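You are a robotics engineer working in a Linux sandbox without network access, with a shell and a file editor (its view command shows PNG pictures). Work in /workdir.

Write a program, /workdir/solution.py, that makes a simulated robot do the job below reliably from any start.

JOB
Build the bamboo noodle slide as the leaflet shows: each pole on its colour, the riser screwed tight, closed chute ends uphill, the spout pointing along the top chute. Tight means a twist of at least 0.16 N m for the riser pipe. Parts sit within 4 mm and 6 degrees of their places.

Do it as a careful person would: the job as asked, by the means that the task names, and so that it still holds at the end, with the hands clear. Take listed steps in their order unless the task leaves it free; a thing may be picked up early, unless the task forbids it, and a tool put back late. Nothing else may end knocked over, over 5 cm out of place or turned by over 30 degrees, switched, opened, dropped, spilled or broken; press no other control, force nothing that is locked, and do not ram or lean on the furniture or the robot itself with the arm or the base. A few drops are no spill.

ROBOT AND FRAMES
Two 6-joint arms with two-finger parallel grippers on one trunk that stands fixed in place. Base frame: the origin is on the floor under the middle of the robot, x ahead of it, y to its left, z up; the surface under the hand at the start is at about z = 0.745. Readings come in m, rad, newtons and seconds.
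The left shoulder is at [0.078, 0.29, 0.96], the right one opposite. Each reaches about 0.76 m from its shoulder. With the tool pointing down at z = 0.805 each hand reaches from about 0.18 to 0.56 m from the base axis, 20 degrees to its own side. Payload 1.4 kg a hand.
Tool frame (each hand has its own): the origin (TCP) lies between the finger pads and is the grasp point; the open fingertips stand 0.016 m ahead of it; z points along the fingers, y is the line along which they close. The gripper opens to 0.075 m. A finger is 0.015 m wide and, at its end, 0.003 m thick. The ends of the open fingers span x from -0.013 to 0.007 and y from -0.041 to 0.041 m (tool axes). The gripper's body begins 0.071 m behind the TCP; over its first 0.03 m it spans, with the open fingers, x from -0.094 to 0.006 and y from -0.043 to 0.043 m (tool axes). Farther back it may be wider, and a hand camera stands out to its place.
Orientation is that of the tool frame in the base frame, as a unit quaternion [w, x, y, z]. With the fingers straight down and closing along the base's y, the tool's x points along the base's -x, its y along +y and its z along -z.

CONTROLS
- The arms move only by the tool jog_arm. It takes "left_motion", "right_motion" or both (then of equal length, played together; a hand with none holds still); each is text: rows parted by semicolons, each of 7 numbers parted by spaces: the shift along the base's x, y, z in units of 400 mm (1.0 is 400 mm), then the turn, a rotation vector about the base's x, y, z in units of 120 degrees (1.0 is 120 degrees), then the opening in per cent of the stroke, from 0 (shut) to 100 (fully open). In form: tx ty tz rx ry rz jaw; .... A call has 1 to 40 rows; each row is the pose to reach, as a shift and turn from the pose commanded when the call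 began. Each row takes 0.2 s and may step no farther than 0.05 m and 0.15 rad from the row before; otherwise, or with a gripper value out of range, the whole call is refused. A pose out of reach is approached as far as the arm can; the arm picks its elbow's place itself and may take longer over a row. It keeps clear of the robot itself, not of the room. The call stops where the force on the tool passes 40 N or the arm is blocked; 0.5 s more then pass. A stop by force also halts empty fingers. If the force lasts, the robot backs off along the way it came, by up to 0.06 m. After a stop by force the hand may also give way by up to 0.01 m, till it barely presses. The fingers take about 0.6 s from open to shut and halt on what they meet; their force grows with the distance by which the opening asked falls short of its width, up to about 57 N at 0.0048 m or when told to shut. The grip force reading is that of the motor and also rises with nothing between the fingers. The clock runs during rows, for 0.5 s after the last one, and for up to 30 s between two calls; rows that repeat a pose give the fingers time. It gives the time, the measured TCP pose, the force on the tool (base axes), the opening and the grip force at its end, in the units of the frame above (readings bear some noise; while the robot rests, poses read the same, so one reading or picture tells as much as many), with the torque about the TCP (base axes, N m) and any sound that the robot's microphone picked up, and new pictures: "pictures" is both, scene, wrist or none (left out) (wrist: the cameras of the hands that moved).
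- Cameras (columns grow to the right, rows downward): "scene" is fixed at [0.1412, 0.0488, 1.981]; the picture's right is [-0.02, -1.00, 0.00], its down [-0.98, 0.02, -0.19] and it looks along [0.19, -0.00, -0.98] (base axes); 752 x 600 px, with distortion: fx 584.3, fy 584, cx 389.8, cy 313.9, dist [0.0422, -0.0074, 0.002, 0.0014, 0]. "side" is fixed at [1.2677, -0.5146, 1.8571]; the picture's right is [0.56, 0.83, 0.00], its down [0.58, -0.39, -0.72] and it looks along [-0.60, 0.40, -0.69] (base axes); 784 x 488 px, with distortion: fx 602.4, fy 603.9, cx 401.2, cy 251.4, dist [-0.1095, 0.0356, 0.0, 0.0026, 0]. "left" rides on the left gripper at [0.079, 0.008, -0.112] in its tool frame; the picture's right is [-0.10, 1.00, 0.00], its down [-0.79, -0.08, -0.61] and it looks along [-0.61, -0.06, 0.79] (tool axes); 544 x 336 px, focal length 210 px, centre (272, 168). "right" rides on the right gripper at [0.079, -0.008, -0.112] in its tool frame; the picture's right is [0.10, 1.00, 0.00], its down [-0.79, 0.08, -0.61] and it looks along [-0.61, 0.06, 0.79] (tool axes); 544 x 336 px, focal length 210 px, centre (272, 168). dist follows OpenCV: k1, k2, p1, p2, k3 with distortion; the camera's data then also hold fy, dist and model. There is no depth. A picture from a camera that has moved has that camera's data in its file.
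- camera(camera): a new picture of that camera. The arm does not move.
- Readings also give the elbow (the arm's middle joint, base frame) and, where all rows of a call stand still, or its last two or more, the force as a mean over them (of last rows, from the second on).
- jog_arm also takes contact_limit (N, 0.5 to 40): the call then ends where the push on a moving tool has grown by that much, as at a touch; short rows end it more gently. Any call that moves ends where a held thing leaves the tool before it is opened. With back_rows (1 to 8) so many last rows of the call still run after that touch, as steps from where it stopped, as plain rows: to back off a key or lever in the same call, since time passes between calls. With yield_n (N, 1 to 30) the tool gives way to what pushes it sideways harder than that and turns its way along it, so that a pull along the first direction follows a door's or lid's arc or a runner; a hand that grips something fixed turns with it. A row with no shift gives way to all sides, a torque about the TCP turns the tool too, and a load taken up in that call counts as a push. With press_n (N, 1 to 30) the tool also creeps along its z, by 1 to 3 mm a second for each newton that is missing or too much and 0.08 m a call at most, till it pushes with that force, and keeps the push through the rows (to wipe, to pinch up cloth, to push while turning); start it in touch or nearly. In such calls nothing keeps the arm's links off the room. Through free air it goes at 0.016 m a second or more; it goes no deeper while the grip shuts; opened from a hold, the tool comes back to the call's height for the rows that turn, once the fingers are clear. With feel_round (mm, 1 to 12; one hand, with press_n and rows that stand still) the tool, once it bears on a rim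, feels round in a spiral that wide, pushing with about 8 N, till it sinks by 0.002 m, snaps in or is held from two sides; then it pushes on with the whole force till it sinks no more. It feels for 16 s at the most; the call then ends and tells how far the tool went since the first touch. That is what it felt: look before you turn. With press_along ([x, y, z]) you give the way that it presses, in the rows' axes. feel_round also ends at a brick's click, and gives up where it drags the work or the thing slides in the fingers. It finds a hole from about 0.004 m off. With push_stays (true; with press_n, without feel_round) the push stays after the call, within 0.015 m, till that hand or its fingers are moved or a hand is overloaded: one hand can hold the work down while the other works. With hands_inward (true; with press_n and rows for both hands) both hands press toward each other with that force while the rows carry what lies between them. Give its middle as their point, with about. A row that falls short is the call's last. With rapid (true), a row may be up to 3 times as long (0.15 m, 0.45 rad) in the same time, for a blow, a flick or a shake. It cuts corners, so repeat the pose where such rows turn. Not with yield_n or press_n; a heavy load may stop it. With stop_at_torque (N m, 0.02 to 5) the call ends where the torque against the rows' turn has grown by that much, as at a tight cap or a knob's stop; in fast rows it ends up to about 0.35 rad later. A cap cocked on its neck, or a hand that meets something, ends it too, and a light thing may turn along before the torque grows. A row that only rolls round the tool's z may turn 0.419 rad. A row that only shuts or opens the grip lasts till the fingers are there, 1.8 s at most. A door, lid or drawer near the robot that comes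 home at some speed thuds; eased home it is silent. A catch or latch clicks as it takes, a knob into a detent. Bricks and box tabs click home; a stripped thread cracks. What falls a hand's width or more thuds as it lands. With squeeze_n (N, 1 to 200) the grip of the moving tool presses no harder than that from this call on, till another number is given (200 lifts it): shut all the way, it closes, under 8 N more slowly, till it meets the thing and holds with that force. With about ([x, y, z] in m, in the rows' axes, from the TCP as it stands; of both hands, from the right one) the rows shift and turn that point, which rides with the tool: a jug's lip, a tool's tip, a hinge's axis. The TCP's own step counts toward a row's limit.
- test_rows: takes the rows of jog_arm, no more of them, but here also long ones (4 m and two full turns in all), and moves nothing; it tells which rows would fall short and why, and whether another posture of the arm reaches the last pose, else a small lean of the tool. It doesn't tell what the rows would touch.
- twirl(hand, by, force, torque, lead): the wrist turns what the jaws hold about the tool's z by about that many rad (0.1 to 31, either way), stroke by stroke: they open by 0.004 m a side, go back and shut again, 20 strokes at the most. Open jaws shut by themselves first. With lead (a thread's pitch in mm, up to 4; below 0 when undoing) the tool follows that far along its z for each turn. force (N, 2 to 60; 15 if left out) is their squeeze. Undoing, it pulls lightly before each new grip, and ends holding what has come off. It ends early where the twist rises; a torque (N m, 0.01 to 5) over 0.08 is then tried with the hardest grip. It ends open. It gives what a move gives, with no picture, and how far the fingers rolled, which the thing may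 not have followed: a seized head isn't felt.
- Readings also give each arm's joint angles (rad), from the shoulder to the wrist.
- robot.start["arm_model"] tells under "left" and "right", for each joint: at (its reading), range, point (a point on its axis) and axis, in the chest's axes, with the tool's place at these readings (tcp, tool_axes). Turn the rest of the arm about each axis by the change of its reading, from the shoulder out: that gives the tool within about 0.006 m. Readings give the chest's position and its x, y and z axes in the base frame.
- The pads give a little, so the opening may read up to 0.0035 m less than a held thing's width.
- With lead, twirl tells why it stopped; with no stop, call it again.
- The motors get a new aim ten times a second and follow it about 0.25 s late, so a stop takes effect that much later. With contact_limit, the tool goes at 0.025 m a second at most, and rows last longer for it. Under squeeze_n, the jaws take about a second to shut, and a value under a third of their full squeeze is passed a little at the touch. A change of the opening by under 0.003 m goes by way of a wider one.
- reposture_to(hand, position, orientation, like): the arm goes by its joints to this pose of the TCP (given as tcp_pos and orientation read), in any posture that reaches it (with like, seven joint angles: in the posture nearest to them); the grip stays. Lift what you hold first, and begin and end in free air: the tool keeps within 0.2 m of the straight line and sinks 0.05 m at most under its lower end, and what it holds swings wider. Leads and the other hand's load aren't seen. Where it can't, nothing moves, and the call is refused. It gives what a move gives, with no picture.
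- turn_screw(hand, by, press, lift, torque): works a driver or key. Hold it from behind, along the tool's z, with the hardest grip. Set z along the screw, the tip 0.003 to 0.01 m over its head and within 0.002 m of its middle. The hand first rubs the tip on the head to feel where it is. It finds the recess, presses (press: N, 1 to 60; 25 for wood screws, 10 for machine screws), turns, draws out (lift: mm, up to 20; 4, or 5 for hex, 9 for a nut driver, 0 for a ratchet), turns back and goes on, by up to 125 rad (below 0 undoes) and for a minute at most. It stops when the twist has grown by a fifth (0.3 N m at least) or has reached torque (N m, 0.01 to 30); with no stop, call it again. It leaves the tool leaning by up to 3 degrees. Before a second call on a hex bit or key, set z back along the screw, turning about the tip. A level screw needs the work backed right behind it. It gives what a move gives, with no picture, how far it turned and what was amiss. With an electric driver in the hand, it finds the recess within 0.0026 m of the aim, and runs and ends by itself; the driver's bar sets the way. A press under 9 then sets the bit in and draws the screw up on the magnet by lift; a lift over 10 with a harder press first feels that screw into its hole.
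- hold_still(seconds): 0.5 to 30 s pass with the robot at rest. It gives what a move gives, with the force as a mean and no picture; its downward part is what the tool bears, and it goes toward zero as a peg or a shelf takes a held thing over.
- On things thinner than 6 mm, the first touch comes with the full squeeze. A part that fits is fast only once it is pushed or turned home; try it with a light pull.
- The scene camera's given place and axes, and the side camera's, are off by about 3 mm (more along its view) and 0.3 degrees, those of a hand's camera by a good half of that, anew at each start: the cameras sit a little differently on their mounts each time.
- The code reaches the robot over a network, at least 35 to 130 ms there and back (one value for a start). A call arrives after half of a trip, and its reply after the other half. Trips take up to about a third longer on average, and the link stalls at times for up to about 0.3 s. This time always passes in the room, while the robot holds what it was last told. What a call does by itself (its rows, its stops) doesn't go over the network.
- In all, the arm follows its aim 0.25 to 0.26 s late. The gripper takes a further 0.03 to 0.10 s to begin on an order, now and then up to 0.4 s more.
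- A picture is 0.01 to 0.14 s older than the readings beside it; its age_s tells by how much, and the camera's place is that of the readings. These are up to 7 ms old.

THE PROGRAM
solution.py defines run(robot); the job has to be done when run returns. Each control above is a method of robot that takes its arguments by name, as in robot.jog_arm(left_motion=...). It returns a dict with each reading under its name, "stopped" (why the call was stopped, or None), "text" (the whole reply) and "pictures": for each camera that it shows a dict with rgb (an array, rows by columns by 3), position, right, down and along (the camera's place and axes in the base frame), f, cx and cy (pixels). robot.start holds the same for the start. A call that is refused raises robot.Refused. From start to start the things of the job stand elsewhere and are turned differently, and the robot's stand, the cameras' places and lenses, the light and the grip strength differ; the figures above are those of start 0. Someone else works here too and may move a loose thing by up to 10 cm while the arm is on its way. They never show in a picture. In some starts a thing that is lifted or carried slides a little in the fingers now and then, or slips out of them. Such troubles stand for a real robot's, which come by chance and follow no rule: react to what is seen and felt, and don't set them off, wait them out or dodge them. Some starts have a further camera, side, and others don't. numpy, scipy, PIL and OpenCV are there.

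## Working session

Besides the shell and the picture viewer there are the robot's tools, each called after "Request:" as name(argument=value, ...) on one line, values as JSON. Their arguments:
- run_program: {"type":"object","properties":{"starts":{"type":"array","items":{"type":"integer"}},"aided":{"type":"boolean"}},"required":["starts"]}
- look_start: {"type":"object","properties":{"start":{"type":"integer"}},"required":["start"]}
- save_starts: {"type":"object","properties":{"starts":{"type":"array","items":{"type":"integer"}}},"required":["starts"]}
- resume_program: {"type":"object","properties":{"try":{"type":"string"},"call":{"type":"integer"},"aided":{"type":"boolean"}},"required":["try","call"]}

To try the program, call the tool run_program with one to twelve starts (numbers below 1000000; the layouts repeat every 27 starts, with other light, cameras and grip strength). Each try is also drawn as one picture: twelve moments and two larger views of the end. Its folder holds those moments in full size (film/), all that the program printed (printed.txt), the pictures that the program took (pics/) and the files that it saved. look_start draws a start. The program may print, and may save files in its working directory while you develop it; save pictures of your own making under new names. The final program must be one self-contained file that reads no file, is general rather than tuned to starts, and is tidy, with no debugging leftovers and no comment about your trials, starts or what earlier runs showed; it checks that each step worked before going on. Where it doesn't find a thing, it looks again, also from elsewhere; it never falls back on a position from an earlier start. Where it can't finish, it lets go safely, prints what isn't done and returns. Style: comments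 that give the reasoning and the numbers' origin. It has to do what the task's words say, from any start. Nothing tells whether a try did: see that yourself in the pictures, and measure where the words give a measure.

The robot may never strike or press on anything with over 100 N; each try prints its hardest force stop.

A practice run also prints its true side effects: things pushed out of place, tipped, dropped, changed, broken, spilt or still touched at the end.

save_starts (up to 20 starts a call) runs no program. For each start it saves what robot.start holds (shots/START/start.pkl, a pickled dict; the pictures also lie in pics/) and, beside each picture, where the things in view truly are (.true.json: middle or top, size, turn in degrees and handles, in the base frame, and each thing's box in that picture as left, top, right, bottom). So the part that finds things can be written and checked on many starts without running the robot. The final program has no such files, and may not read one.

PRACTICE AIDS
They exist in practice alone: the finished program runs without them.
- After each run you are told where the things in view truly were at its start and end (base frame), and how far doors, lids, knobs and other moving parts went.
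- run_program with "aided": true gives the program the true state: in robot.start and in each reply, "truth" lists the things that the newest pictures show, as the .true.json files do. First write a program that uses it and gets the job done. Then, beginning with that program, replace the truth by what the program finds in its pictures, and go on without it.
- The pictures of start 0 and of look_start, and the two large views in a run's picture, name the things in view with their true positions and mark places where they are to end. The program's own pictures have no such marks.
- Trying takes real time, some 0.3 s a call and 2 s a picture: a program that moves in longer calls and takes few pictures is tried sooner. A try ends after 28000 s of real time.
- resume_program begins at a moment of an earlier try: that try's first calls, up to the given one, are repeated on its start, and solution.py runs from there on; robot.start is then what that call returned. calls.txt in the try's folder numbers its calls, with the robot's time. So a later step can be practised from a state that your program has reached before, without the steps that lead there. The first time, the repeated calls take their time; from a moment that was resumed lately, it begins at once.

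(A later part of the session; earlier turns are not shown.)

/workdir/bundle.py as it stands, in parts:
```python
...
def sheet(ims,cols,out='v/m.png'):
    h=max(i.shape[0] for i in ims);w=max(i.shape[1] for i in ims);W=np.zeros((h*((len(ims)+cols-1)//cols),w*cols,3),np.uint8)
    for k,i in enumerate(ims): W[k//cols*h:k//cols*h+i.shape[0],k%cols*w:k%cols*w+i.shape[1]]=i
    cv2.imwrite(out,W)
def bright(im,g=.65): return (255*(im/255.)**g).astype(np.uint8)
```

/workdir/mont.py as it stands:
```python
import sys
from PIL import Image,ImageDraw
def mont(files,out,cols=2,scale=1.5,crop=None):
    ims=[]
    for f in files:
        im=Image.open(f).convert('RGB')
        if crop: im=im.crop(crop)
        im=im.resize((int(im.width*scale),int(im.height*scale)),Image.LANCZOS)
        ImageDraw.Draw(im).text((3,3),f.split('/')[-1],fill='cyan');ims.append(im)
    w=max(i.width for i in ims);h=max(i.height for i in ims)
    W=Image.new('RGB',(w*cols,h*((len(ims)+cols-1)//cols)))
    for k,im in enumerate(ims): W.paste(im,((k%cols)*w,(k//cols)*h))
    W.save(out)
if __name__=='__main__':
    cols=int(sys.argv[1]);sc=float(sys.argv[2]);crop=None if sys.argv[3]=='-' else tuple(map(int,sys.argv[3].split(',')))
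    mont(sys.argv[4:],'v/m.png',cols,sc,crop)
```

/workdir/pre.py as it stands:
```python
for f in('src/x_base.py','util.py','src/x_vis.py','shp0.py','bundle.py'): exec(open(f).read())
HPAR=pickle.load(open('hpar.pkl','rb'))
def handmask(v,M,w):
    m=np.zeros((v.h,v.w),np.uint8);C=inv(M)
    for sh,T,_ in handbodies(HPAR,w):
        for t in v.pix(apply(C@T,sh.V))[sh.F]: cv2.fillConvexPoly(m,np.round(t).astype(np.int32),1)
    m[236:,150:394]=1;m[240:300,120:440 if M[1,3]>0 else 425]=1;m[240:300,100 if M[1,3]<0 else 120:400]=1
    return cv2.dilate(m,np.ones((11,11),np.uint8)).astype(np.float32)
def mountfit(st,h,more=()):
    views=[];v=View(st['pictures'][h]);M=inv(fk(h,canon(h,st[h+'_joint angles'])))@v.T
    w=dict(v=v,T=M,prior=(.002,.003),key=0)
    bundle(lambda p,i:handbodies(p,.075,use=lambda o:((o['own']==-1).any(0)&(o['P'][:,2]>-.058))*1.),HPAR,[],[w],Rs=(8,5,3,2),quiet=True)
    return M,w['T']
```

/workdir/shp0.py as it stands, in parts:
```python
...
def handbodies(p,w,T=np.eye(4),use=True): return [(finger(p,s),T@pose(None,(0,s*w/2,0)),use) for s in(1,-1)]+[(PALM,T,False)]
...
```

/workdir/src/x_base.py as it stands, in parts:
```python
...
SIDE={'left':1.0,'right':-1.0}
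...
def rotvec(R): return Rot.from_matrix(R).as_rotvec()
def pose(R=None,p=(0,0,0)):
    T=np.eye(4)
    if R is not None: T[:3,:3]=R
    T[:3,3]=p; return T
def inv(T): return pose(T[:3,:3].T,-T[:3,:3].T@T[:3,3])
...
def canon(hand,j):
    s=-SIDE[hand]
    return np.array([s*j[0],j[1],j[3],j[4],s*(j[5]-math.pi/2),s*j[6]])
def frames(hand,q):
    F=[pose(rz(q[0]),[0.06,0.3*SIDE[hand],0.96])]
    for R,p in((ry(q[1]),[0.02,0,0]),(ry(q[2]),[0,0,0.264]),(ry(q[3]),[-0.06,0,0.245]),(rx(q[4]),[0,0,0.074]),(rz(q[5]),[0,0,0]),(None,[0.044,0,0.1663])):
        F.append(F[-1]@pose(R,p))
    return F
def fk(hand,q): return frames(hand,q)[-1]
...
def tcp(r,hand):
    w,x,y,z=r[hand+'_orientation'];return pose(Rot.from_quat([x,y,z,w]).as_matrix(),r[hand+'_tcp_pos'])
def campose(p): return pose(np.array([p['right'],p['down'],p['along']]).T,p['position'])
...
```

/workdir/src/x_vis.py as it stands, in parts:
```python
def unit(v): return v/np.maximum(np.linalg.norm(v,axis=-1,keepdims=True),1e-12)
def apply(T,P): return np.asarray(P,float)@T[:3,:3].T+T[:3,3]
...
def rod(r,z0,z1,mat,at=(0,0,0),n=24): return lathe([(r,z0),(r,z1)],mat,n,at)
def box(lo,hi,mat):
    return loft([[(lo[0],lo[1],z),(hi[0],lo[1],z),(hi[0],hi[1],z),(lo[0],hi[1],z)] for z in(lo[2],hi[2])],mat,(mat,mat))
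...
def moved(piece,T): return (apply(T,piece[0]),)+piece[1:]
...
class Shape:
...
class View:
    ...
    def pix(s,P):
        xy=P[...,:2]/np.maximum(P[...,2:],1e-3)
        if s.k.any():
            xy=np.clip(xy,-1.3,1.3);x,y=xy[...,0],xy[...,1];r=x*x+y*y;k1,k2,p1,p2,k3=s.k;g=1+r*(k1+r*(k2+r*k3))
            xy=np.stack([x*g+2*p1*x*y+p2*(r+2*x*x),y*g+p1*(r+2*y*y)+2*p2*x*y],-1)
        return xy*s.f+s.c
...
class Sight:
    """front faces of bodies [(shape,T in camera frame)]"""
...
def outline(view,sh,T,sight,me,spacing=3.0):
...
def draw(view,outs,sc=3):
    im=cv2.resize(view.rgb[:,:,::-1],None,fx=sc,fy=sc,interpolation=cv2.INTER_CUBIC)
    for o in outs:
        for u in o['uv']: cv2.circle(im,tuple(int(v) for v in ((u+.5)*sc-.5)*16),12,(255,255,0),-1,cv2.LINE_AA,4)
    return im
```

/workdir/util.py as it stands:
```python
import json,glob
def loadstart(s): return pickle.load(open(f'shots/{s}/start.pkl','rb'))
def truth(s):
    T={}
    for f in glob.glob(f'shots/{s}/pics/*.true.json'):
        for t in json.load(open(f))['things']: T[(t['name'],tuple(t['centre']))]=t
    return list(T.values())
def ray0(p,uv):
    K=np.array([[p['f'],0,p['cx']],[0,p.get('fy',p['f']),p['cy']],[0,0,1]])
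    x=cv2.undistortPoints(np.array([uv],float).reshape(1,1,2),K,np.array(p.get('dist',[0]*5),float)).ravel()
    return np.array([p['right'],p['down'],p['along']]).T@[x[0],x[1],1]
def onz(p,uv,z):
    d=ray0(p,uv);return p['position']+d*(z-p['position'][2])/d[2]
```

Request:
run_program(starts=[0], aided=true)

```text
start 0: the program ran to its end; ended at 47 s after 55 calls; force stops 0; side effects: none; picture: runs/006_start0/film.png
truly, at the start (base frame, m): slide board middle [0.337, 0.154, 0.803], turned -89.0 degrees; medium chute middle [0.321, 0.507, 0.757], turned -180.0 degrees; short chute middle [0.284, 0.43, 0.757], turned 180.0 degrees; long chute middle [0.385, 0.608, 0.757], turned -167.0 degrees; red banded pole middle [0.471, -0.193, 0.808], turned -92.0 degrees; chute fork middle [0.517, 0.091, 0.765], turned -1.0 degrees; blue banded pole middle [0.473, -0.133, 0.836], turned -92.0 degrees; chute fork middle [0.544, -0.011, 0.765], turned -179.0 degrees; white banded pole middle [0.47, -0.253, 0.831], turned -92.0 degrees; chute fork middle [0.46, -0.321, 0.765], turned 99.0 degrees; yellow banded pole middle [0.533, -0.135, 0.87], turned -92.0 degrees; chute fork middle [0.659, -0.133, 0.765], turned 151.0 degrees; black banded pole middle [0.53, -0.254, 0.859], turned -92.0 degrees; chute fork middle [0.379, -0.279, 0.765], turned 1.0 degrees; bamboo spout middle [0.258, -0.317, 0.762], turned -11.0 degrees; wooden tub middle [0.271, -0.165, 0.769], turned -93.0 degrees
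truly, at the end (base frame, m): slide board middle [0.337, 0.154, 0.803], turned -89.0 degrees; medium chute middle [0.321, 0.507, 0.757], turned -180.0 degrees; short chute middle [0.284, 0.43, 0.757], turned 180.0 degrees; long chute middle [0.385, 0.608, 0.757], turned -167.0 degrees; red banded pole middle [0.471, -0.193, 0.808], turned -92.0 degrees; chute fork middle [0.517, 0.091, 0.765], turned -1.0 degrees; blue banded pole middle [0.473, -0.133, 0.836], turned -92.0 degrees; chute fork middle [0.544, -0.011, 0.765], turned -179.0 degrees; white banded pole middle [0.47, -0.253, 0.831], turned -92.0 degrees; chute fork middle [0.46, -0.321, 0.765], turned 99.0 degrees; yellow banded pole middle [0.533, -0.135, 0.87], turned -92.0 degrees; chute fork middle [0.659, -0.133, 0.765], turned 151.0 degrees; black banded pole middle [0.53, -0.254, 0.859], turned -92.0 degrees; chute fork middle [0.379, -0.279, 0.765], turned 1.0 degrees; bamboo spout middle [0.258, -0.317, 0.762], turned -11.0 degrees; wooden tub middle [0.271, -0.165, 0.769], turned -93.0 degrees
2, 1.4] 24.4
all [-12. -12.  12. -12. -12. -12.] [-10.6  -9.2  13.3 -10.1 -10.3 -18. ] [-2.3, 0.6, -0.9] 25.2
all [-9. -9.  9. -9. -9. -9.] [ -9.6 -11.2  14.3 -10.1 -10.3 -16. ] [-0.6, -0.3, 0.3] 25.9
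all [-6. -6.  6. -6. -6. -6.] [-10.6  -9.2  13.3  -9.1 -10.3  -7. ] [-1.2, 0.8, -1.2] 26.7
all [-3. -3.  3. -3. -3. -3.] [-7.6 -9.2 13.3 -9.1 -8.3 -6. ] [-1.2, 0.1, -0.4] 27.4
all [0. 0. 0. 0. 0. 0.] [-3.6 -1.2 -0.7  1.9 -7.3 -6. ] [-1.8, 0.2, -1.2] 28.2
j1 [ 0. 30.  0.  0.  0.  0.] [-2.6 21.8  2.3 -3.1 -3.3 -4. ] [1.4, -1.3, 2.9] 29.0
j1 [0. 0. 0. 0. 0. 0.] [-2.6  4.8  4.3 -2.1 -1.3 -4. ] [0.4, -0.7, -0.2] 29.8
j1 [  0. -30.   0.   0.   0.   0.] [ -3.6 -23.2   2.3  -0.1  -3.3  -4. ] [3.2, -0.9, 0.6] 30.5
j1 [0. 0. 0. 0. 0. 0.] [-5.6 -8.2  6.3 -2.1 -5.3 -4. ] [-4.7, 2.2, -2.4] 31.3
j1 [  0. 100.   0.   0.   0.   0.] [-2.6 93.8  7.3 -5.1 -0.3 -6. ] [1.3, -1.2, 1.1] 32.0
j1 [0. 0. 0. 0. 0. 0.] [-7.6  0.8  9.3 -5.1 -5.3 -6. ] [-1.7, 1.5, -0.9] 32.8
j1 [   0. -100.    0.    0.    0.    0.] [ -7.6 -90.2   2.3   1.9  -8.3  -6. ] [3.8, -0.3, 2.2] 33.8
j1 [0. 0. 0. 0. 0. 0.] [-0.6 -1.2  6.3 -3.1  3.7 -1. ] [-0.6, -1.2, 1.0] 34.5
j2 [ 0.  0. 30.  0.  0.  0.] [ 1.4 -1.2 25.3 -2.1  1.7 -1. ] [2.2, -1.6, 2.0] 35.3
j2 [0. 0. 0. 0. 0. 0.] [-0.6  2.8 -2.7  3.9  1.7  1. ] [3.5, -0.9, 1.7] 36.1
j2 [  0.   0. -30.   0.   0.   0.] [ -0.6   4.8 -28.7   1.9  -0.3   1. ] [-0.9, 1.0, -3.7] 36.9
j2 [0. 0. 0. 0. 0. 0.] [-0.6  4.8 -6.7 -3.1 -1.3  1. ] [0.7, -0.5, 0.7] 37.6
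j2 [  0.   0. 100.   0.   0.   0.] [ 1.4  0.8 98.3 -0.1  1.7 -1. ] [5.6, -2.4, 2.4] 38.4
j2 [0. 0. 0. 0. 0. 0.] [-2.6 -1.2 18.3 -7.1 -1.3  1. ] [1.6, -0.4, -0.6] 39.1
j2 [   0.    0. -100.    0.    0.    0.] [  4.4  -1.2 -86.7  -3.1   3.7   3. ] [-5.5, 0.6, -2.8] 39.9
j2 [0. 0. 0. 0. 0. 0.] [ 3.4 -2.2 -9.7  1.9  1.7  1. ] [3.9, -1.7, 2.3] 40.6
j3 [ 0.  0.  0. 30.  0.  0.] [ 3.4 -1.2 -4.7 29.9  1.7  1. ] [1.2, 0.2, 1.8] 41.4
j3 [0. 0. 0. 0. 0. 0.] [ 3.4 -2.2 -4.7  8.9  1.7  1. ] [0.1, -0.1, 0.4] 42.2
j3 [  0.   0.   0. -30.   0.   0.] [ -0.6  -1.2  -4.7 -16.1  -1.3   1. ] [3.3, -0.8, 0.5] 43.0
j3 [0. 0. 0. 0. 0. 0.] [ 1.4 -1.2  2.3 -7.1 -0.3 -1. ] [-3.2, 1.3, -2.7] 43.8
j3 [  0.   0.   0. 100.   0.   0.] [ -0.6  -1.2   2.3 102.9  -0.3  -2. ] [-3.6, 1.5, -2.9] 44.5
j3 [0. 0. 0. 0. 0. 0.] [ 3.4 -2.2  2.3  6.9 -1.3 -1. ] [-2.9, 1.1, -2.6] 45.3
j3 [   0.    0.    0. -100.    0.    0.] [  1.4  -2.2   0.3 -89.1  -3.3  -1. ] [-4.3, 2.1, -3.2] 46.0
j3 [0. 0. 0. 0. 0. 0.] [-0.6 -4.2  2.3 -9.1 -1.3 -1. ] [4.5, -1.4, 2.0] 46.8
```

```bash
cd /workdir && cat runs/006_start0/printed.txt
```

```text
 [0. 0. 0. 0. 0. 0.] [-3.6  4.8  0.3 -0.1 -0.3 -4. ] [1.2, -0.8, 1.1] 2.7
 [0. 0. 0. 0. 0. 0.] [-3.6  4.8  0.3 -0.1 -0.3 -4. ] [1.7, -0.8, -0.3] 4.3
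[-3.6  4.8  0.3 -0.1 -0.3 -4. ]
clock: 7.8
left_tcp_pos: [0.4197, 0.1986, 0.9779]
left_orientation: [0.338, 0.083, 0.937, -0.031]
left_wrist_force: [1.6, -0.2, 1.3]
left_mean force: [1.58, -0.8, 0.59]
left_moment: [-0.02, 0.06, 0.04]
left_gripper_width: 0.075
left_grip_force: 0.0
left_joint angles: [0.298, -0.059, 0.0, 1.998, 0.513, 1.648, 0.096]
left_elbow: [0.0642, 0.299, 1.2241]
right_tcp_pos: [0.2616, -0.4598, 0.997]
right_orientation: [0.003, 0.003, 1.0, -0.007]
right_wrist_force: [0.3, 0.5, 0.0]
right_mean force: [0.14, 0.2, 0.08]
right_moment: [0.0, 0.0, -0.02]
right_gripper_width: 0.075
right_grip_force: 0.0
right_joint angles: [-0.572, 0.07, 0.0, 1.684, 1.375, 1.58, -0.567]
right_elbow: [0.0918, -0.3209, 1.2229]
chest position: [-0.0, 0.0001, 0.9601]
chest axes: [[1.0, 0.0, 0.0], [0.0, 1.0, 0.0], [0.0, 0.0, 1.0]]
all [0. 0. 0. 0. 0. 0.] [-3.6  4.8  0.3 -0.1 -0.3 -4. ] [1.7, -1.4, 0.0] 8.6
all [ 3.  3. -3.  3.  3.  3.] [ 3.4  4.8  2.3  1.9  5.7 -1. ] [-3.9, 0.1, -2.4] 9.3
all [ 6.  6. -6.  6.  6.  6.] [ 4.4  2.8  2.3 -0.1  3.7  1. ] [-0.9, 0.3, 0.0] 10.1
all [ 9.  9. -9.  9.  9.  9.] [ 6.4  2.8  2.3 -0.1  5.7  3. ] [-0.6, -0.3, -0.9] 10.8
all [ 12.  12. -12.  12.  12.  12.] [11.4  7.8 -4.7  6.9 12.7 10. ] [-1.8, 0.1, -0.3] 11.6
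all [ 15.  15. -15.  15.  15.  15.] [11.4  7.8 -4.7  6.9 12.7 10. ] [-1.6, 0.4, -1.7] 12.4
all [ 18.  18. -18.  18.  18.  18.] [15.4  7.8 -4.7  6.9 15.7 13. ] [-2.0, 0.3, -1.1] 13.1
all [ 18.  18. -18.  18.  18.  18.] [15.4  7.8 -4.7  6.9 15.7 12. ] [-2.1, 0.6, -1.6] 13.9
all [ 15.  15. -15.  15.  15.  15.] [13.4  7.8 -4.7  6.9 13.7 12. ] [-1.1, -0.3, -1.4] 14.6
all [ 12.  12. -12.  12.  12.  12.] [11.4  7.8 -4.7  6.9 13.7 12. ] [-1.3, 0.3, -1.1] 15.4
all [ 9.  9. -9.  9.  9.  9.] [11.4  7.8 -4.7  6.9 13.7 12. ] [-0.7, 0.1, -0.2] 16.1
all [ 6.  6. -6.  6.  6.  6.] [10.4  7.8 -6.7  6.9 13.7 12. ] [-1.2, 0.3, -1.5] 16.9
all [ 3.  3. -3.  3.  3.  3.] [ 3.4  5.8 -4.7  3.9  3.7  3. ] [-1.3, 0.7, -0.7] 17.6
all [0. 0. 0. 0. 0. 0.] [ 3.4  5.8 -4.7  3.9  3.7  3. ] [1.2, 0.0, 0.3] 18.4
all [-3. -3.  3. -3. -3. -3.] [-0.6  0.8  0.3 -0.1 -0.3  1. ] [2.1, -0.8, 0.6] 19.1
all [-6. -6.  6. -6. -6. -6.] [-2.6  0.8  0.3 -2.1 -1.3 -1. ] [2.1, 0.0, 2.1] 19.9
all [-9. -9.  9. -9. -9. -9.] [-5.6 -2.2  6.3 -3.1 -8.3 -6. ] [-2.2, 0.9, -2.2] 20.6
all [-12. -12.  12. -12. -12. -12.] [-10.6  -6.2   6.3  -3.1 -10.3  -9. ] [1.1, 0.0, -0.4] 21.4
all [-15. -15.  15. -15. -15. -15.] [-14.6  -9.2  11.3  -7.1 -12.3  -9. ] [2.0, -0.3, 1.4] 22.2
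all [-18. -18.  18. -18. -18. -18.] [-16.6  -9.2  13.3 -12.1 -12.3 -20. ] [2.0, 0.1, 0.1] 22.9
all [-18. -18.  18. -18. -18. -18.] [-16.6  -9.2  13.3 -12.1 -12.3 -20. ] [0.8, -0.2, 0.5] 23.7
all [-15. -15.  15. -15. -15. -15.] [-12.6 -11.2  13.3 -12.1 -10.3 -18. ] [2.2, 0.2, 1.4] 24.4
all [-12. -12.  12. -12. -12. -12.] [-10.6  -9.2  13.3 -10.1 -10.3 -18. ] [-2.3, 0.6, -0.9] 25.2
all [-9. -9.  9. -9. -9. -9.] [ -9.6 -11.2  14.3 -10.1 -10.3 -16. ] [-0.6, -0.3, 0.3] 25.9
all [-6. -6.  6. -6. -6. -6.] [-10.6  -9.2  13.3  -9.1 -10.3  -7. ] [-1.2, 0.8, -1.2] 26.7
all [-3. -3.  3. -3. -3. -3.] [-7.6 -9.2 13.3 -9.1 -8.3 -6. ] [-1.2, 0.1, -0.4] 27.4
all [0. 0. 0. 0. 0. 0.] [-3.6 -1.2 -0.7  1.9 -7.3 -6. ] [-1.8, 0.2, -1.2] 28.2
j1 [ 0. 30.  0.  0.  0.  0.] [-2.6 21.8  2.3 -3.1 -3.3 -4. ] [1.4, -1.3, 2.9] 29.0
j1 [0. 0. 0. 0. 0. 0.] [-2.6  4.8  4.3 -2.1 -1.3 -4. ] [0.4, -0.7, -0.2] 29.8
j1 [  0. -30.   0.   0.   0.   0.] [ -3.6 -23.2   2.3  -0.1  -3.3  -4. ] [3.2, -0.9, 0.6] 30.5
j1 [0. 0. 0. 0. 0. 0.] [-5.6 -8.2  6.3 -2.1 -5.3 -4. ] [-4.7, 2.2, -2.4] 31.3
j1 [  0. 100.   0.   0.   0.   0.] [-2.6 93.8  7.3 -5.1 -0.3 -6. ] [1.3, -1.2, 1.1] 32.0
j1 [0. 0. 0. 0. 0. 0.] [-7.6  0.8  9.3 -5.1 -5.3 -6. ] [-1.7, 1.5, -0.9] 32.8
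j1 [   0. -100.    0.    0.    0.    0.] [ -7.6 -90.2   2.3   1.9  -8.3  -6. ] [3.8, -0.3, 2.2] 33.8
j1 [0. 0. 0. 0. 0. 0.] [-0.6 -1.2  6.3 -3.1  3.7 -1. ] [-0.6, -1.2, 1.0] 34.5
j2 [ 0.  0. 30.  0.  0.  0.] [ 1.4 -1.2 25.3 -2.1  1.7 -1. ] [2.2, -1.6, 2.0] 35.3
j2 [0. 0. 0. 0. 0. 0.] [-0.6  2.8 -2.7  3.9  1.7  1. ] [3.5, -0.9, 1.7] 36.1
j2 [  0.   0. -30.   0.   0.   0.] [ -0.6   4.8 -28.7   1.9  -0.3   1. ] [-0.9, 1.0, -3.7] 36.9
j2 [0. 0. 0. 0. 0. 0.] [-0.6  4.8 -6.7 -3.1 -1.3  1. ] [0.7, -0.5, 0.7] 37.6
j2 [  0.   0. 100.   0.   0.   0.] [ 1.4  0.8 98.3 -0.1  1.7 -1. ] [5.6, -2.4, 2.4] 38.4
j2 [0. 0. 0. 0. 0. 0.] [-2.6 -1.2 18.3 -7.1 -1.3  1. ] [1.6, -0.4, -0.6] 39.1
j2 [   0.    0. -100.    0.    0.    0.] [  4.4  -1.2 -86.7  -3.1   3.7   3. ] [-5.5, 0.6, -2.8] 39.9
j2 [0. 0. 0. 0. 0. 0.] [ 3.4 -2.2 -9.7  1.9  1.7  1. ] [3.9, -1.7, 2.3] 40.6
j3 [ 0.  0.  0. 30.  0.  0.] [ 3.4 -1.2 -4.7 29.9  1.7  1. ] [1.2, 0.2, 1.8] 41.4
j3 [0. 0. 0. 0. 0. 0.] [ 3.4 -2.2 -4.7  8.9  1.7  1. ] [0.1, -0.1, 0.4] 42.2
j3 [  0.   0.   0. -30.   0.   0.] [ -0.6  -1.2  -4.7 -16.1  -1.3   1. ] [3.3, -0.8, 0.5] 43.0
j3 [0. 0. 0. 0. 0. 0.] [ 1.4 -1.2  2.3 -7.1 -0.3 -1. ] [-3.2, 1.3, -2.7] 43.8
j3 [  0.   0.   0. 100.   0.   0.] [ -0.6  -1.2   2.3 102.9  -0.3  -2. ] [-3.6, 1.5, -2.9] 44.5
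j3 [0. 0. 0. 0. 0. 0.] [ 3.4 -2.2  2.3  6.9 -1.3 -1. ] [-2.9, 1.1, -2.6] 45.3
j3 [   0.    0.    0. -100.    0.    0.] [  1.4  -2.2   0.3 -89.1  -3.3  -1. ] [-4.3, 2.1, -3.2] 46.0
j3 [0. 0. 0. 0. 0. 0.] [-0.6 -4.2  2.3 -9.1 -1.3 -1. ] [4.5, -1.4, 2.0] 46.8
```

```bash
cd /workdir && cat > t.py <<'E'
exec(open('pre.py').read())
L=pickle.load(open('runs/006_start0/log.pkl','rb'));h='left';pc=None
for e in L[1:]:
    T=tcp(e['r'],h);C=e['cmd'][h];F=fk(h,canon(h,e['r'][h+'_joint angles']))
    print(e['tag'].ljust(4),e['r']['clock'],'dcmd',((C[:3,3]-pc)*1e3).round(1) if pc is not None else '','err',((T[:3,3]-C[:3,3])*1e3).round(1),(rotvec(F[:3,:3]@C[:3,:3].T)*1e3).round(0));pc=C[:3,3]
L=pickle.load(open('runs/005_start4/log.pkl','rb'))
for e in L:
    if 'pictures' in e['r'] and 'left' in e['r']['pictures'] and e['tag']=='cal':
        p=e['r']['pictures']['left'];print({k:v for k,v in p.items() if k!='rgb'});print(e['r']['left_tcp_pos'],e['r']['left_joint angles'],e['r']['left_gripper_width'],e['r'].keys());break
E
python3 t.py
```

```text
     2.0 dcmd  err [-0.2 -1.5 -1.9] [-1.  5. -0.]
     2.7 dcmd [0. 0. 0.] err [-0.2 -1.5 -2. ] [-1.  5. -0.]
     4.3 dcmd [0. 0. 0.] err [-0.3 -1.5 -2. ] [-1.  5. -0.]
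all  8.6 dcmd [0. 0. 0.] err [-0.3 -1.4 -2.1] [-1.  5. -0.]
all  9.3 dcmd [ 0.3  0.7 -0.3] err [-0.7 -0.4 -1.9] [-3.  7.  2.]
all  10.1 dcmd [ 0.3  0.7 -0.3] err [-1.  -0.3 -1.3] [-2. -1.  4.]
all  10.8 dcmd [ 0.3  0.7 -0.3] err [-1.2 -0.3 -1.1] [-2. -4.  4.]
all  11.6 dcmd [ 0.3  0.7 -0.3] err [-0.8 -0.2 -0.6] [-2. -2.  0.]
all  12.4 dcmd [ 0.3  0.7 -0.3] err [-1.2 -0.8 -0.3] [-3. -5.  2.]
all  13.1 dcmd [ 0.3  0.7 -0.3] err [-1.3 -0.6  0.2] [-4. -8.  3.]
all  13.9 dcmd [0. 0. 0.] err [-1.3 -0.7  0.2] [-4. -7.  3.]
all  14.6 dcmd [-0.3 -0.7  0.3] err [-1.1 -0.2 -0.1] [-2. -5.  2.]
all  15.4 dcmd [-0.3 -0.7  0.3] err [-0.8 -0.1 -0.4] [-2. -2. -2.]
all  16.1 dcmd [-0.3 -0.7  0.3] err [-0.5  0.5 -0.6] [-1.  2. -3.]
all  16.9 dcmd [-0.3 -0.7  0.3] err [-0.3  0.8 -1.1] [-1.  3. -5.]
all  17.6 dcmd [-0.3 -0.7  0.3] err [ 0.3  0.  -0.6] [ 0.  2. -0.]
all  18.4 dcmd [-0.3 -0.7  0.3] err [ 0.6  0.8 -0.8] [ 1.  5. -1.]
all  19.1 dcmd [-0.3 -0.7  0.3] err [ 0.4  0.4 -0.7] [ 2.  4. -2.]
all  19.9 dcmd [-0.3 -0.7  0.3] err [ 0.3  0.5 -1.2] [ 1.  5. -3.]
all  20.6 dcmd [-0.3 -0.7  0.3] err [-0.1  1.2 -1.4] [4. 9. 1.]
all  21.4 dcmd [-0.3 -0.7  0.3] err [-0.1  0.4 -1.2] [ 3.  9. -2.]
all  22.2 dcmd [-0.3 -0.7  0.3] err [-0.5  0.4 -1. ] [ 5.  9. -6.]
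all  22.9 dcmd [-0.4 -0.7  0.3] err [ 0.3 -0.4 -1.3] [-2. 11. -1.]
all  23.7 dcmd [0. 0. 0.] err [ 0.3 -0.4 -1.3] [-2. 11. -1.]
all  24.4 dcmd [ 0.4  0.7 -0.3] err [-0.1 -0.3 -1.4] [-4.  6.  2.]
all  25.2 dcmd [ 0.3  0.7 -0.3] err [-0.7  0.  -1.3] [-3.  7.  5.]
all  25.9 dcmd [ 0.3  0.7 -0.3] err [-1.  -0.4 -1. ] [-3.  2.  6.]
all  26.7 dcmd [ 0.3  0.7 -0.3] err [-1.7 -0.6 -0.7] [ 3.  0. -1.]
all  27.4 dcmd [ 0.3  0.7 -0.3] err [-1.7 -0.5 -0.8] [ 1. -3.  1.]
all  28.2 dcmd [ 0.3  0.7 -0.3] err [-0.3 -0.6  0.3] [ 2. -1.  6.]
j1   29.0 dcmd [  0.4  -0.1 -10.6] err [-0.  -0.6  2.7] [-3. -9.  3.]
j1   29.8 dcmd [-0.4  0.1 10.6] err [-0.4 -0.5 -2.5] [0. 7. 1.]
j1   30.5 dcmd [-0.7  0.2 10.6] err [-0.8 -0.8 -3.2] [2. 8. 2.]
j1   31.3 dcmd [  0.7  -0.2 -10.6] err [-1.3 -1.6  1.1] [ 0. -5.  1.]
j1   32.0 dcmd [  0.2  -0.1 -35.4] err [-1.3 -0.3 -0.2] [-4. -3.  2.]
j1   32.8 dcmd [-0.2  0.1 35.4] err [-1.5 -1.7 -2.6] [2. 4. 0.]
j1   33.8 dcmd [-3.6  1.1 35.2] err [-0.9 -1.3 -4.6] [ 5. 12.  2.]
j1   34.5 dcmd [  3.6  -1.1 -35.2] err [-1.  -0.8 -1.6] [-3.  3. -2.]
j2   35.3 dcmd [ -7.1   2.2 -11. ] err [ 1.6 -0.6  2.1] [-4. -7.  1.]
j2   36.1 dcmd [ 7.1 -2.2 11. ] err [-0.3 -0.5 -0.5] [ 1.  4. -2.]
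j2   36.9 dcmd [ 6.8 -2.1 11.2] err [-0.8  0.2 -2.2] [ 3.  7. -1.]
j2   37.6 dcmd [ -6.8   2.1 -11.2] err [ 2.3 -0.9  1.5] [ 0. -5. -1.]
j2   38.4 dcmd [-25.    7.6 -35.8] err [ 0.8 -0.5  0.4] [-2. -0.  1.]
j2   39.1 dcmd [25.  -7.6 35.8] err [-2.8  0.7 -5.3] [ 4.  9. -3.]
j2   39.9 dcmd [21.5 -6.5 38.2] err [-1.5  2.4 -4.3] [ 2.  9. -0.]
j2   40.6 dcmd [-21.5   6.5 -38.2] err [2.  0.4 4. ] [-4. -9.  2.]
j3   41.4 dcmd [-6.2  1.9 -3.5] err [1.  0.6 1.9] [-2. -5.  2.]
j3   42.2 dcmd [ 6.2 -1.9  3.5] err [-0.9  1.   1.1] [-0.  2.  2.]
j3   43.0 dcmd [ 6.  -1.8  3.7] err [-1.7  0.3  0.3] [ 4.  7. -1.]
j3   43.8 dcmd [-6.   1.8 -3.7] err [ 1.  -0.1  0.3] [-2. -6.  2.]
j3   44.5 dcmd [-20.9   6.3 -10.9] err [-1.1  0.1 -0.5] [0. 4. 1.]
j3   45.3 dcmd [20.9 -6.3 10.9] err [-1.5  1.7 -0.7] [2. 7. 5.]
j3   46.0 dcmd [19.7 -6.  13. ] err [-2.1  1.8 -1. ] [4. 8. 4.]
j3   46.8 dcmd [-19.7   6.  -13. ] err [ 1.3 -0.3  1.5] [ -3. -11.   1.]
{'position': array([0.2468, 0.2044, 1.0325]), 'right': array([0.6341, 0.7731, 0.0101]), 'down': array([ 0.5843, -0.4877,  0.6486]), 'along': array([ 0.5064, -0.4053, -0.7611]), 'f': 209.9, 'cx': 272.0, 'cy': 168.0, 'age_s': 0.023}
[0.3132, 0.152, 0.9252] [0.539, 0.223, 0.0, 1.787, 1.084, 1.574, -0.052] 0.0749 dict_keys(['stopped', 'text', 'clock', 'left_tcp_pos', 'left_orientation', 'left_wrist_force', 'left_moment', 'left_gripper_width', 'left_grip_force', 'left_joint angles', 'left_elbow', 'right_tcp_pos', 'right_orientation', 'right_wrist_force', 'right_moment', 'right_gripper_width', 'right_grip_force', 'right_joint angles', 'right_elbow', "left joints allow a turn about the tool's z of", 'chest position', 'chest axes', 'truth', 'pictures'])
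```

```bash
cd /workdir && cat > t.py <<'E'
exec(open('pre.py').read())
L=pickle.load(open('runs/005_start21/log.pkl','rb'));ims=[]
for e in L:
    if e['tag'] in('hand','clear') and e['r'].get('pictures'):
        for c,p in e['r']['pictures'].items():
            if c=='scene' or c=='right' or e['tag']=='clear' and c!='side': continue
            v=View(p);im=bright(cv2.resize(v.rgb[:,:,::-1],None,fx=1.6,fy=1.6,interpolation=cv2.INTER_CUBIC),.55)
            F=frames('right',canon('right',e['r']['right_joint angles']));C=inv(v.T)
            pts=[tuple(int(a) for a in v.pix(apply(C,f[:3,3]))*1.6) for f in F]
            for a in pts: cv2.circle(im,a,3,(0,255,255),-1)
            ims.append(im[:540,:900])
sheet(ims[-4:],2);print(len(ims))
E
python3 t.py
```

```text
Traceback (most recent call last):
  File "/workdir/t.py", line 8, in <module>
    F=frames('right',canon('right',e['r']['right_joint angles']));C=inv(v.T)
                                   ~~~~~~^^^^^^^^^^^^^^^^^^^^^^
KeyError: 'right_joint angles'
```

View /workdir/v/m.png

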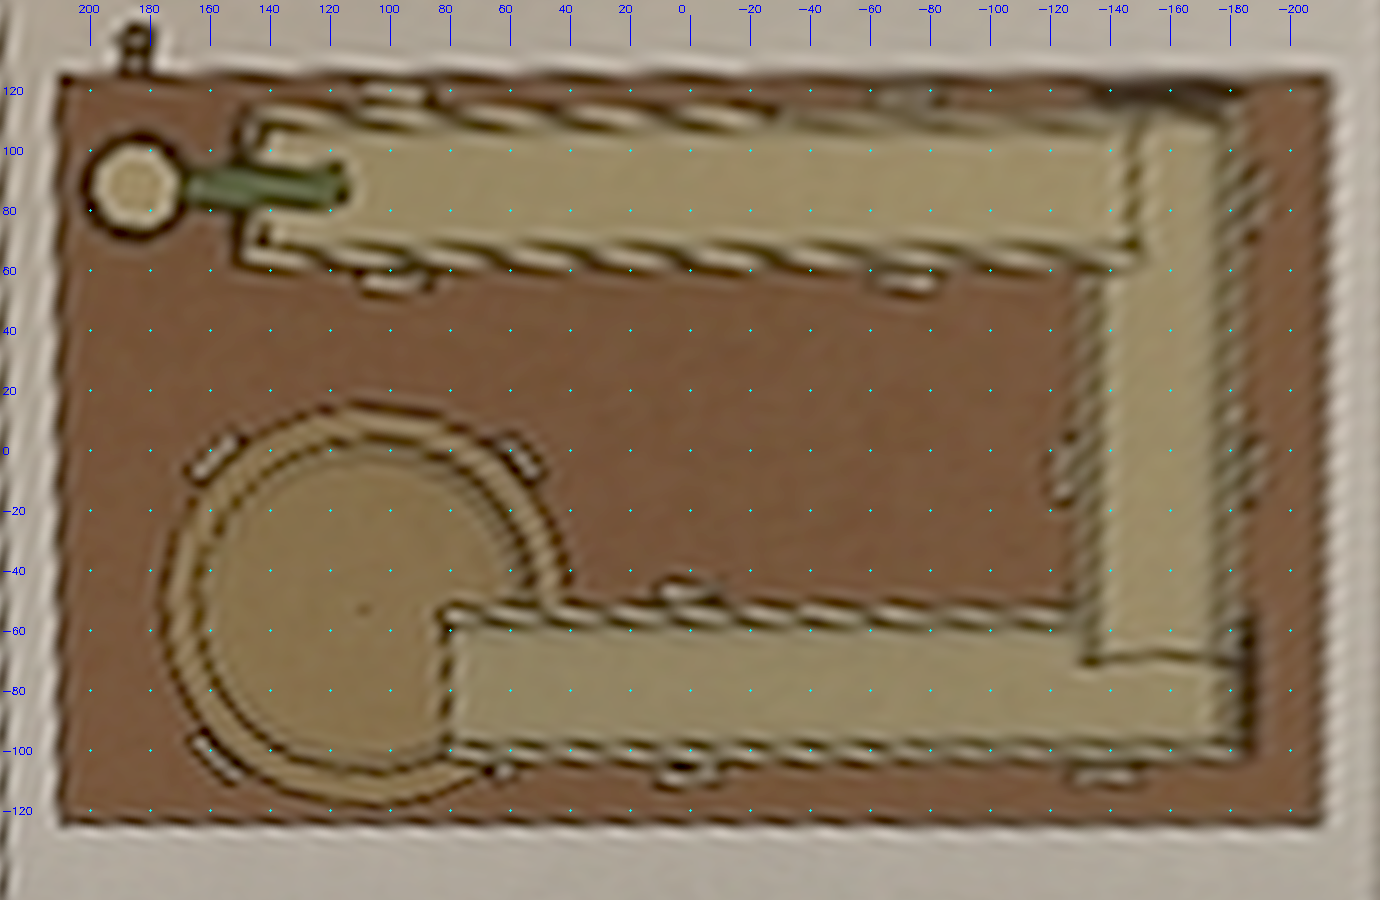

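```bash
cd /workdir && cat > t.py <<'E'
exec(open('pre.py').read())
def cyl(r,a,b,n=16):
    a=np.array(a,float);b=np.array(b,float);z=unit(b-a);x=unit(np.cross(z,[.3,.5,.8]));return moved(rod(r,0,np.linalg.norm(b-a),'hand',n=n),pose(np.c_[x,np.cross(z,x),z],a))
ARM=[(1,[box((-.028,-.028,0),(.028,.028,.264),'hand'),cyl(.036,(0,-.05,.264),(0,.05,.264))]),
 (2,[box((-.088,-.028,.02),(-.032,.028,.245),'hand'),cyl(.032,(-.06,-.04,.245),(-.06,.04,.245))]),
 (3,[cyl(.032,(-.075,0,.074),(.03,0,.074))]),
 (6,[cyl(.032,(-.044,0,-.19),(-.044,0,-.1)),box((-.09,-.045,-.1),(.006,.045,-.068),'hand'),box((.06,-.022,-.135),(.105,.022,-.1),'hand')])]
ims=[]
for run in('005_start21',):
  L=pickle.load(open(f'runs/{run}/log.pkl','rb'))
  for e in L:
    if 'right_joint angles' in e['r']: last=e['r']
    if e['tag'] in('hand',) and e['r'].get('pictures'):
        for c,p in e['r']['pictures'].items():
            v=View(p);F=frames('right',canon('right',last['right_joint angles']));C=inv(v.T)
            B=[(Shape(*P),C@F[k]) for k,P in ARM]+[(s,C@T) for s,T,_ in handbodies(HPAR,.075,F[6])[:2]];S=Sight(B)
            v.rgb=bright(v.rgb,.5)
            ims.append(draw(v,[outline(v,sh,T,S,i,4) for i,(sh,T) in enumerate(B)],2))
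sheet(ims[-4:],2);print(len(ims))
E
python3 t.py
```

```text
4
```

View /workdir/v/m.png

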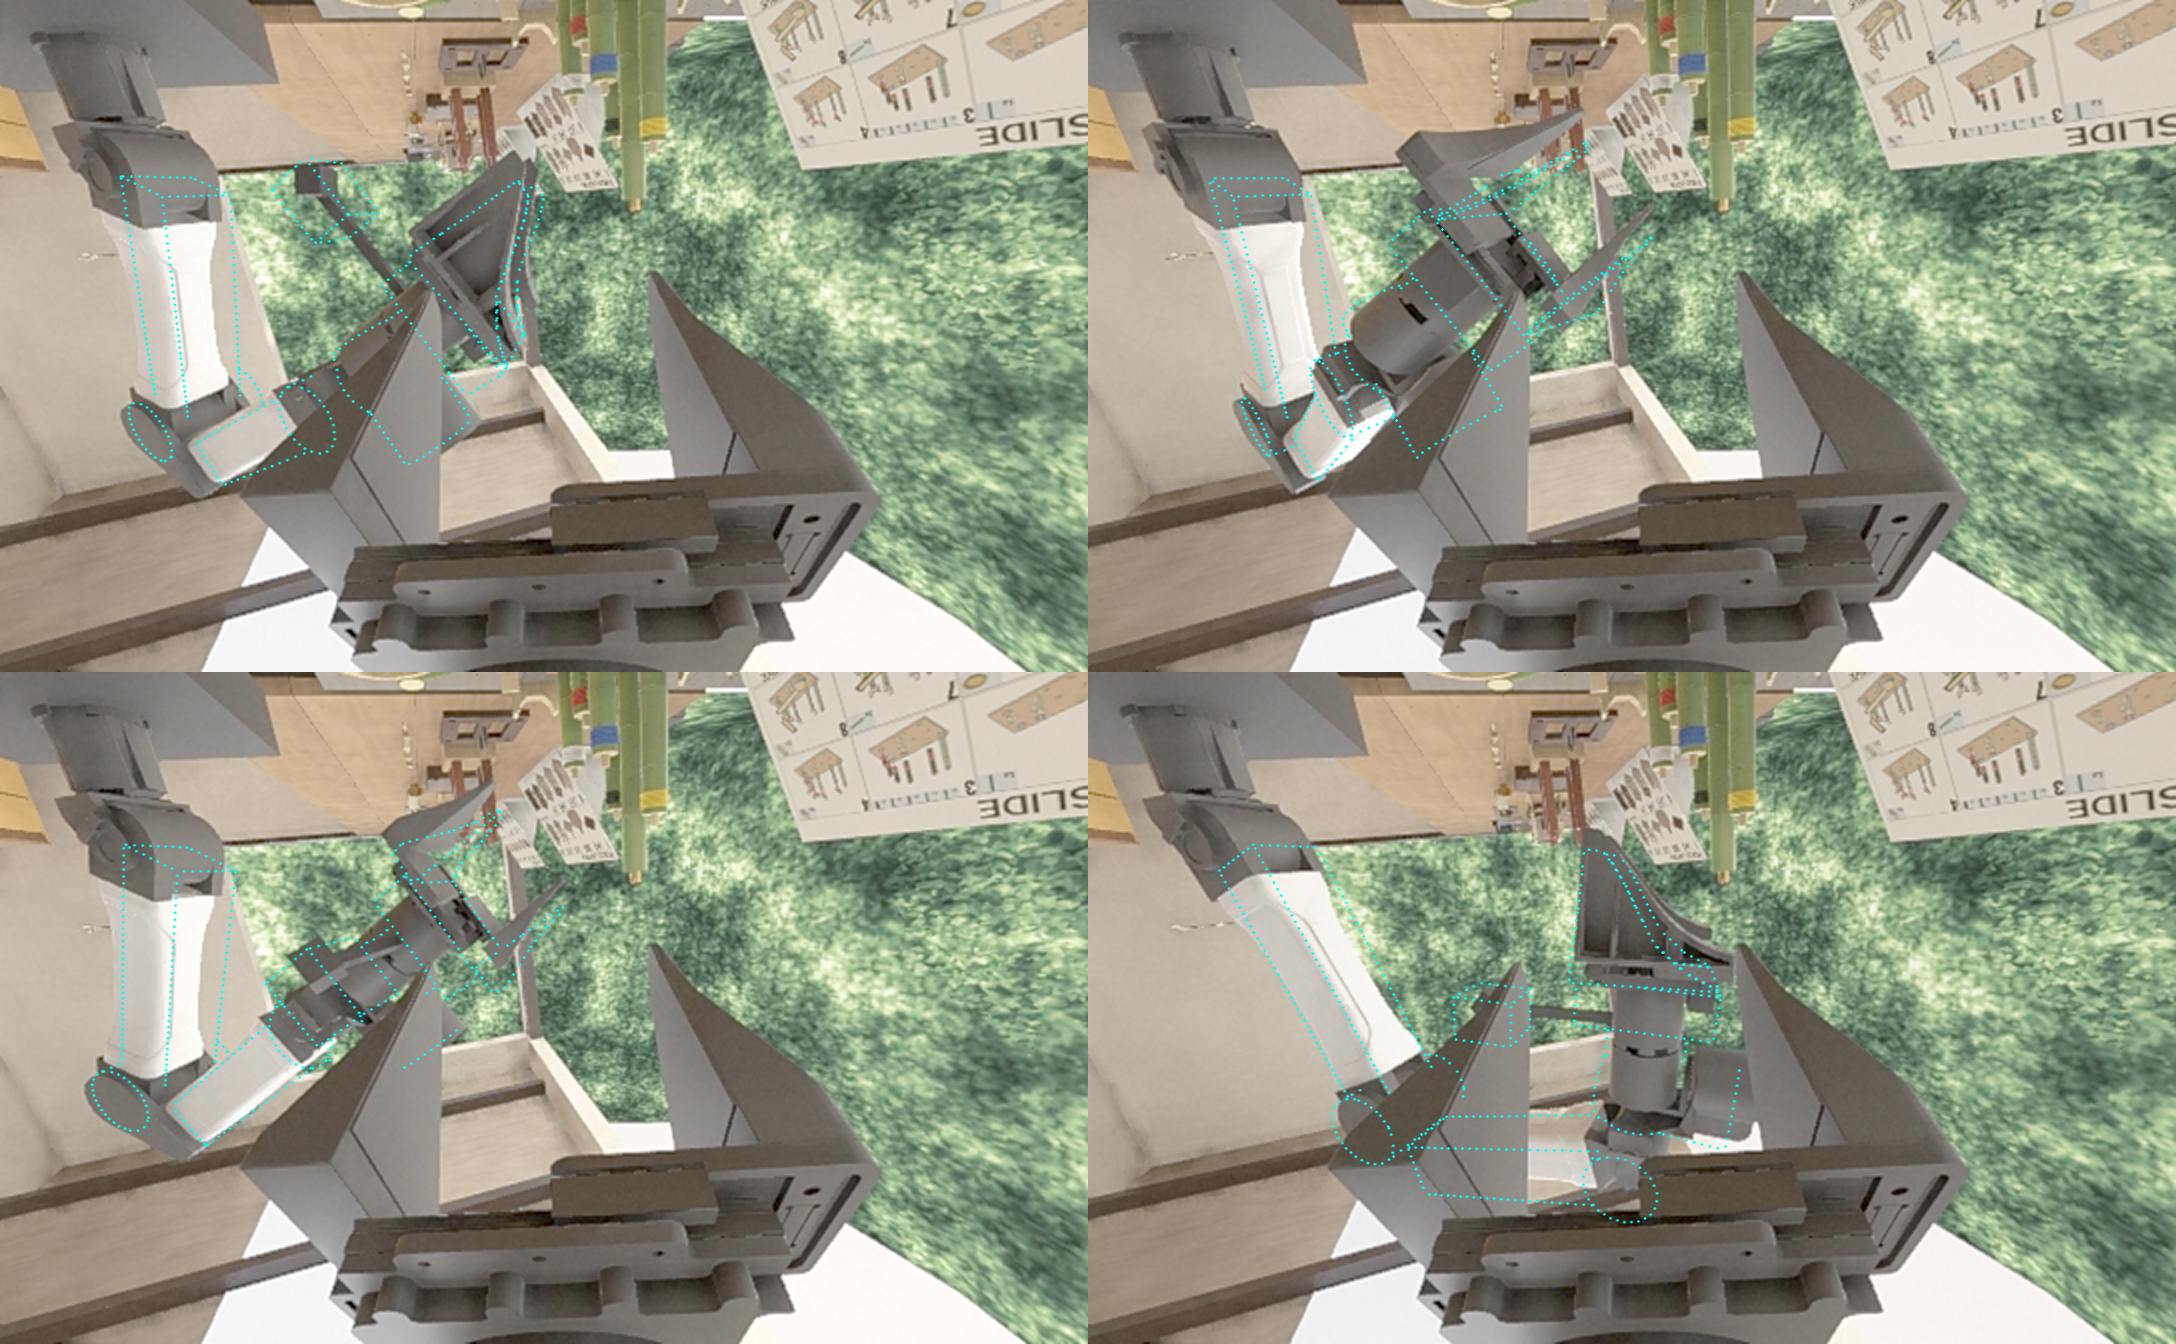

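```bash
cd /workdir && python3 -c "
exec(open('pre.py').read())
q=pickle.load(open('qpar.pkl','rb'));print({k:round(float(v)*1e3,1) for k,v in q.items() if not k[0].isdigit()})
c=pickle.load(open('cal.pkl','rb'));print({k:round(float(v)*1e3,1) for k,v in c[0].items()});print(c[1][0].keys())
for s in(0,21):
  st=loadstart(s)
  for h in SIDE: print(inv(fk(h,canon(h,st[h+'_joint angles'])))@campose(st['pictures'][h]))
"; python3 mont.py 3 1.3 - runs/004_start0/pics/0{15,17,18,22,24,25,26,30,34}_*.png
```

```text
{'pr': 14.6, 'br': 15.5, 'b0': 6.9, 'b1': 24.1, 'tr': 4.7, 'th': 13.5, 'rr': 15.6, 'rl': 246.0, 'rf': 23.5, 'rtr': 7.5, 'rth': 15.8, 'rkx': 54.3, 'rky': 84.6, 'tr0': 64.4, 'tr1': 66.3, 'tri': 60.4, 'trf': 60.7, 'tf': 5.5, 'h0': 12.8, 'h1': 35.4, 'hw': 2.1, 'sr': 67.8, 'sri': 53.4, 'sh': 22.9, 'st': 0.1, 'sb': 49.8, 'sf': 5.9, 'sfr': 52.2, 'nr': 5.4, 'nz0': 16.6, 'nz1': 23.9, 'nl': 65.3, 'cy': 26.3, 'cyi': 20.7, 'cz': 2.3, 'cw': 7.6, 'cwz': 21.8, 'cry': 25.0}
{'h': 18.6, 'bw': 124.9, 'disc': 20.9, 'pr': 7.7, 'ph': 26.3, 'red_x': -78.1, 'red_y': -138.6, 'white_x': -5.6, 'white_y': -155.0, 'blue_x': 84.3, 'blue_y': -155.5, 'black_x': 88.4, 'black_y': -70.8, 'yellow_x': 88.0, 'yellow_y': 98.5, 'stud_x': 88.1, 'stud_y': 184.4, 'fr': 17.9, 'fh': 4.4, 'sr': 7.0, 'sh': 16.5, 'tub_x': -52.0, 'tub_y': 108.3, 'cr': 68.6, 'ct': 5.6, 'cl': 10.0, 'ch': 8.6, 'fx': -78.1, 'fy': 0.9, 'postx': 19.8, 'posty': 10.7, 'y1': 28.9, 'y2': 23.2, 'z2': 27.4, 'y3': 11.5, 'z3': 17.8}
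dict_keys(['T', 'B', 's', 'h', 'q', 'M', 'given', 'cmd', 'tag', 'F', 'Mo', 'prior', 'key', 'H', 'res', 'inl', 'n'])
[[-0.0973 -0.7879 -0.608   0.0785]
 [ 0.9952 -0.0775 -0.0587  0.0081]
 [-0.001  -0.6108  0.7918 -0.1114]
 [ 0.      0.      0.      1.    ]]
[[ 0.099  -0.7874 -0.6085  0.079 ]
 [ 0.9951  0.0782  0.0607 -0.0087]
 [-0.0002 -0.6115  0.7913 -0.1123]
 [ 0.      0.      0.      1.    ]]
[[-0.0957 -0.7864 -0.6103  0.0789]
 [ 0.9955 -0.0754 -0.0589  0.0075]
 [ 0.0004 -0.6132  0.79   -0.1114]
 [ 0.      0.      0.      1.    ]]
[[ 0.0976 -0.7867 -0.6097  0.0804]
 [ 0.9953  0.0767  0.0602 -0.0078]
 [-0.0006 -0.6126  0.7904 -0.1127]
 [ 0.      0.      0.      1.    ]]
```

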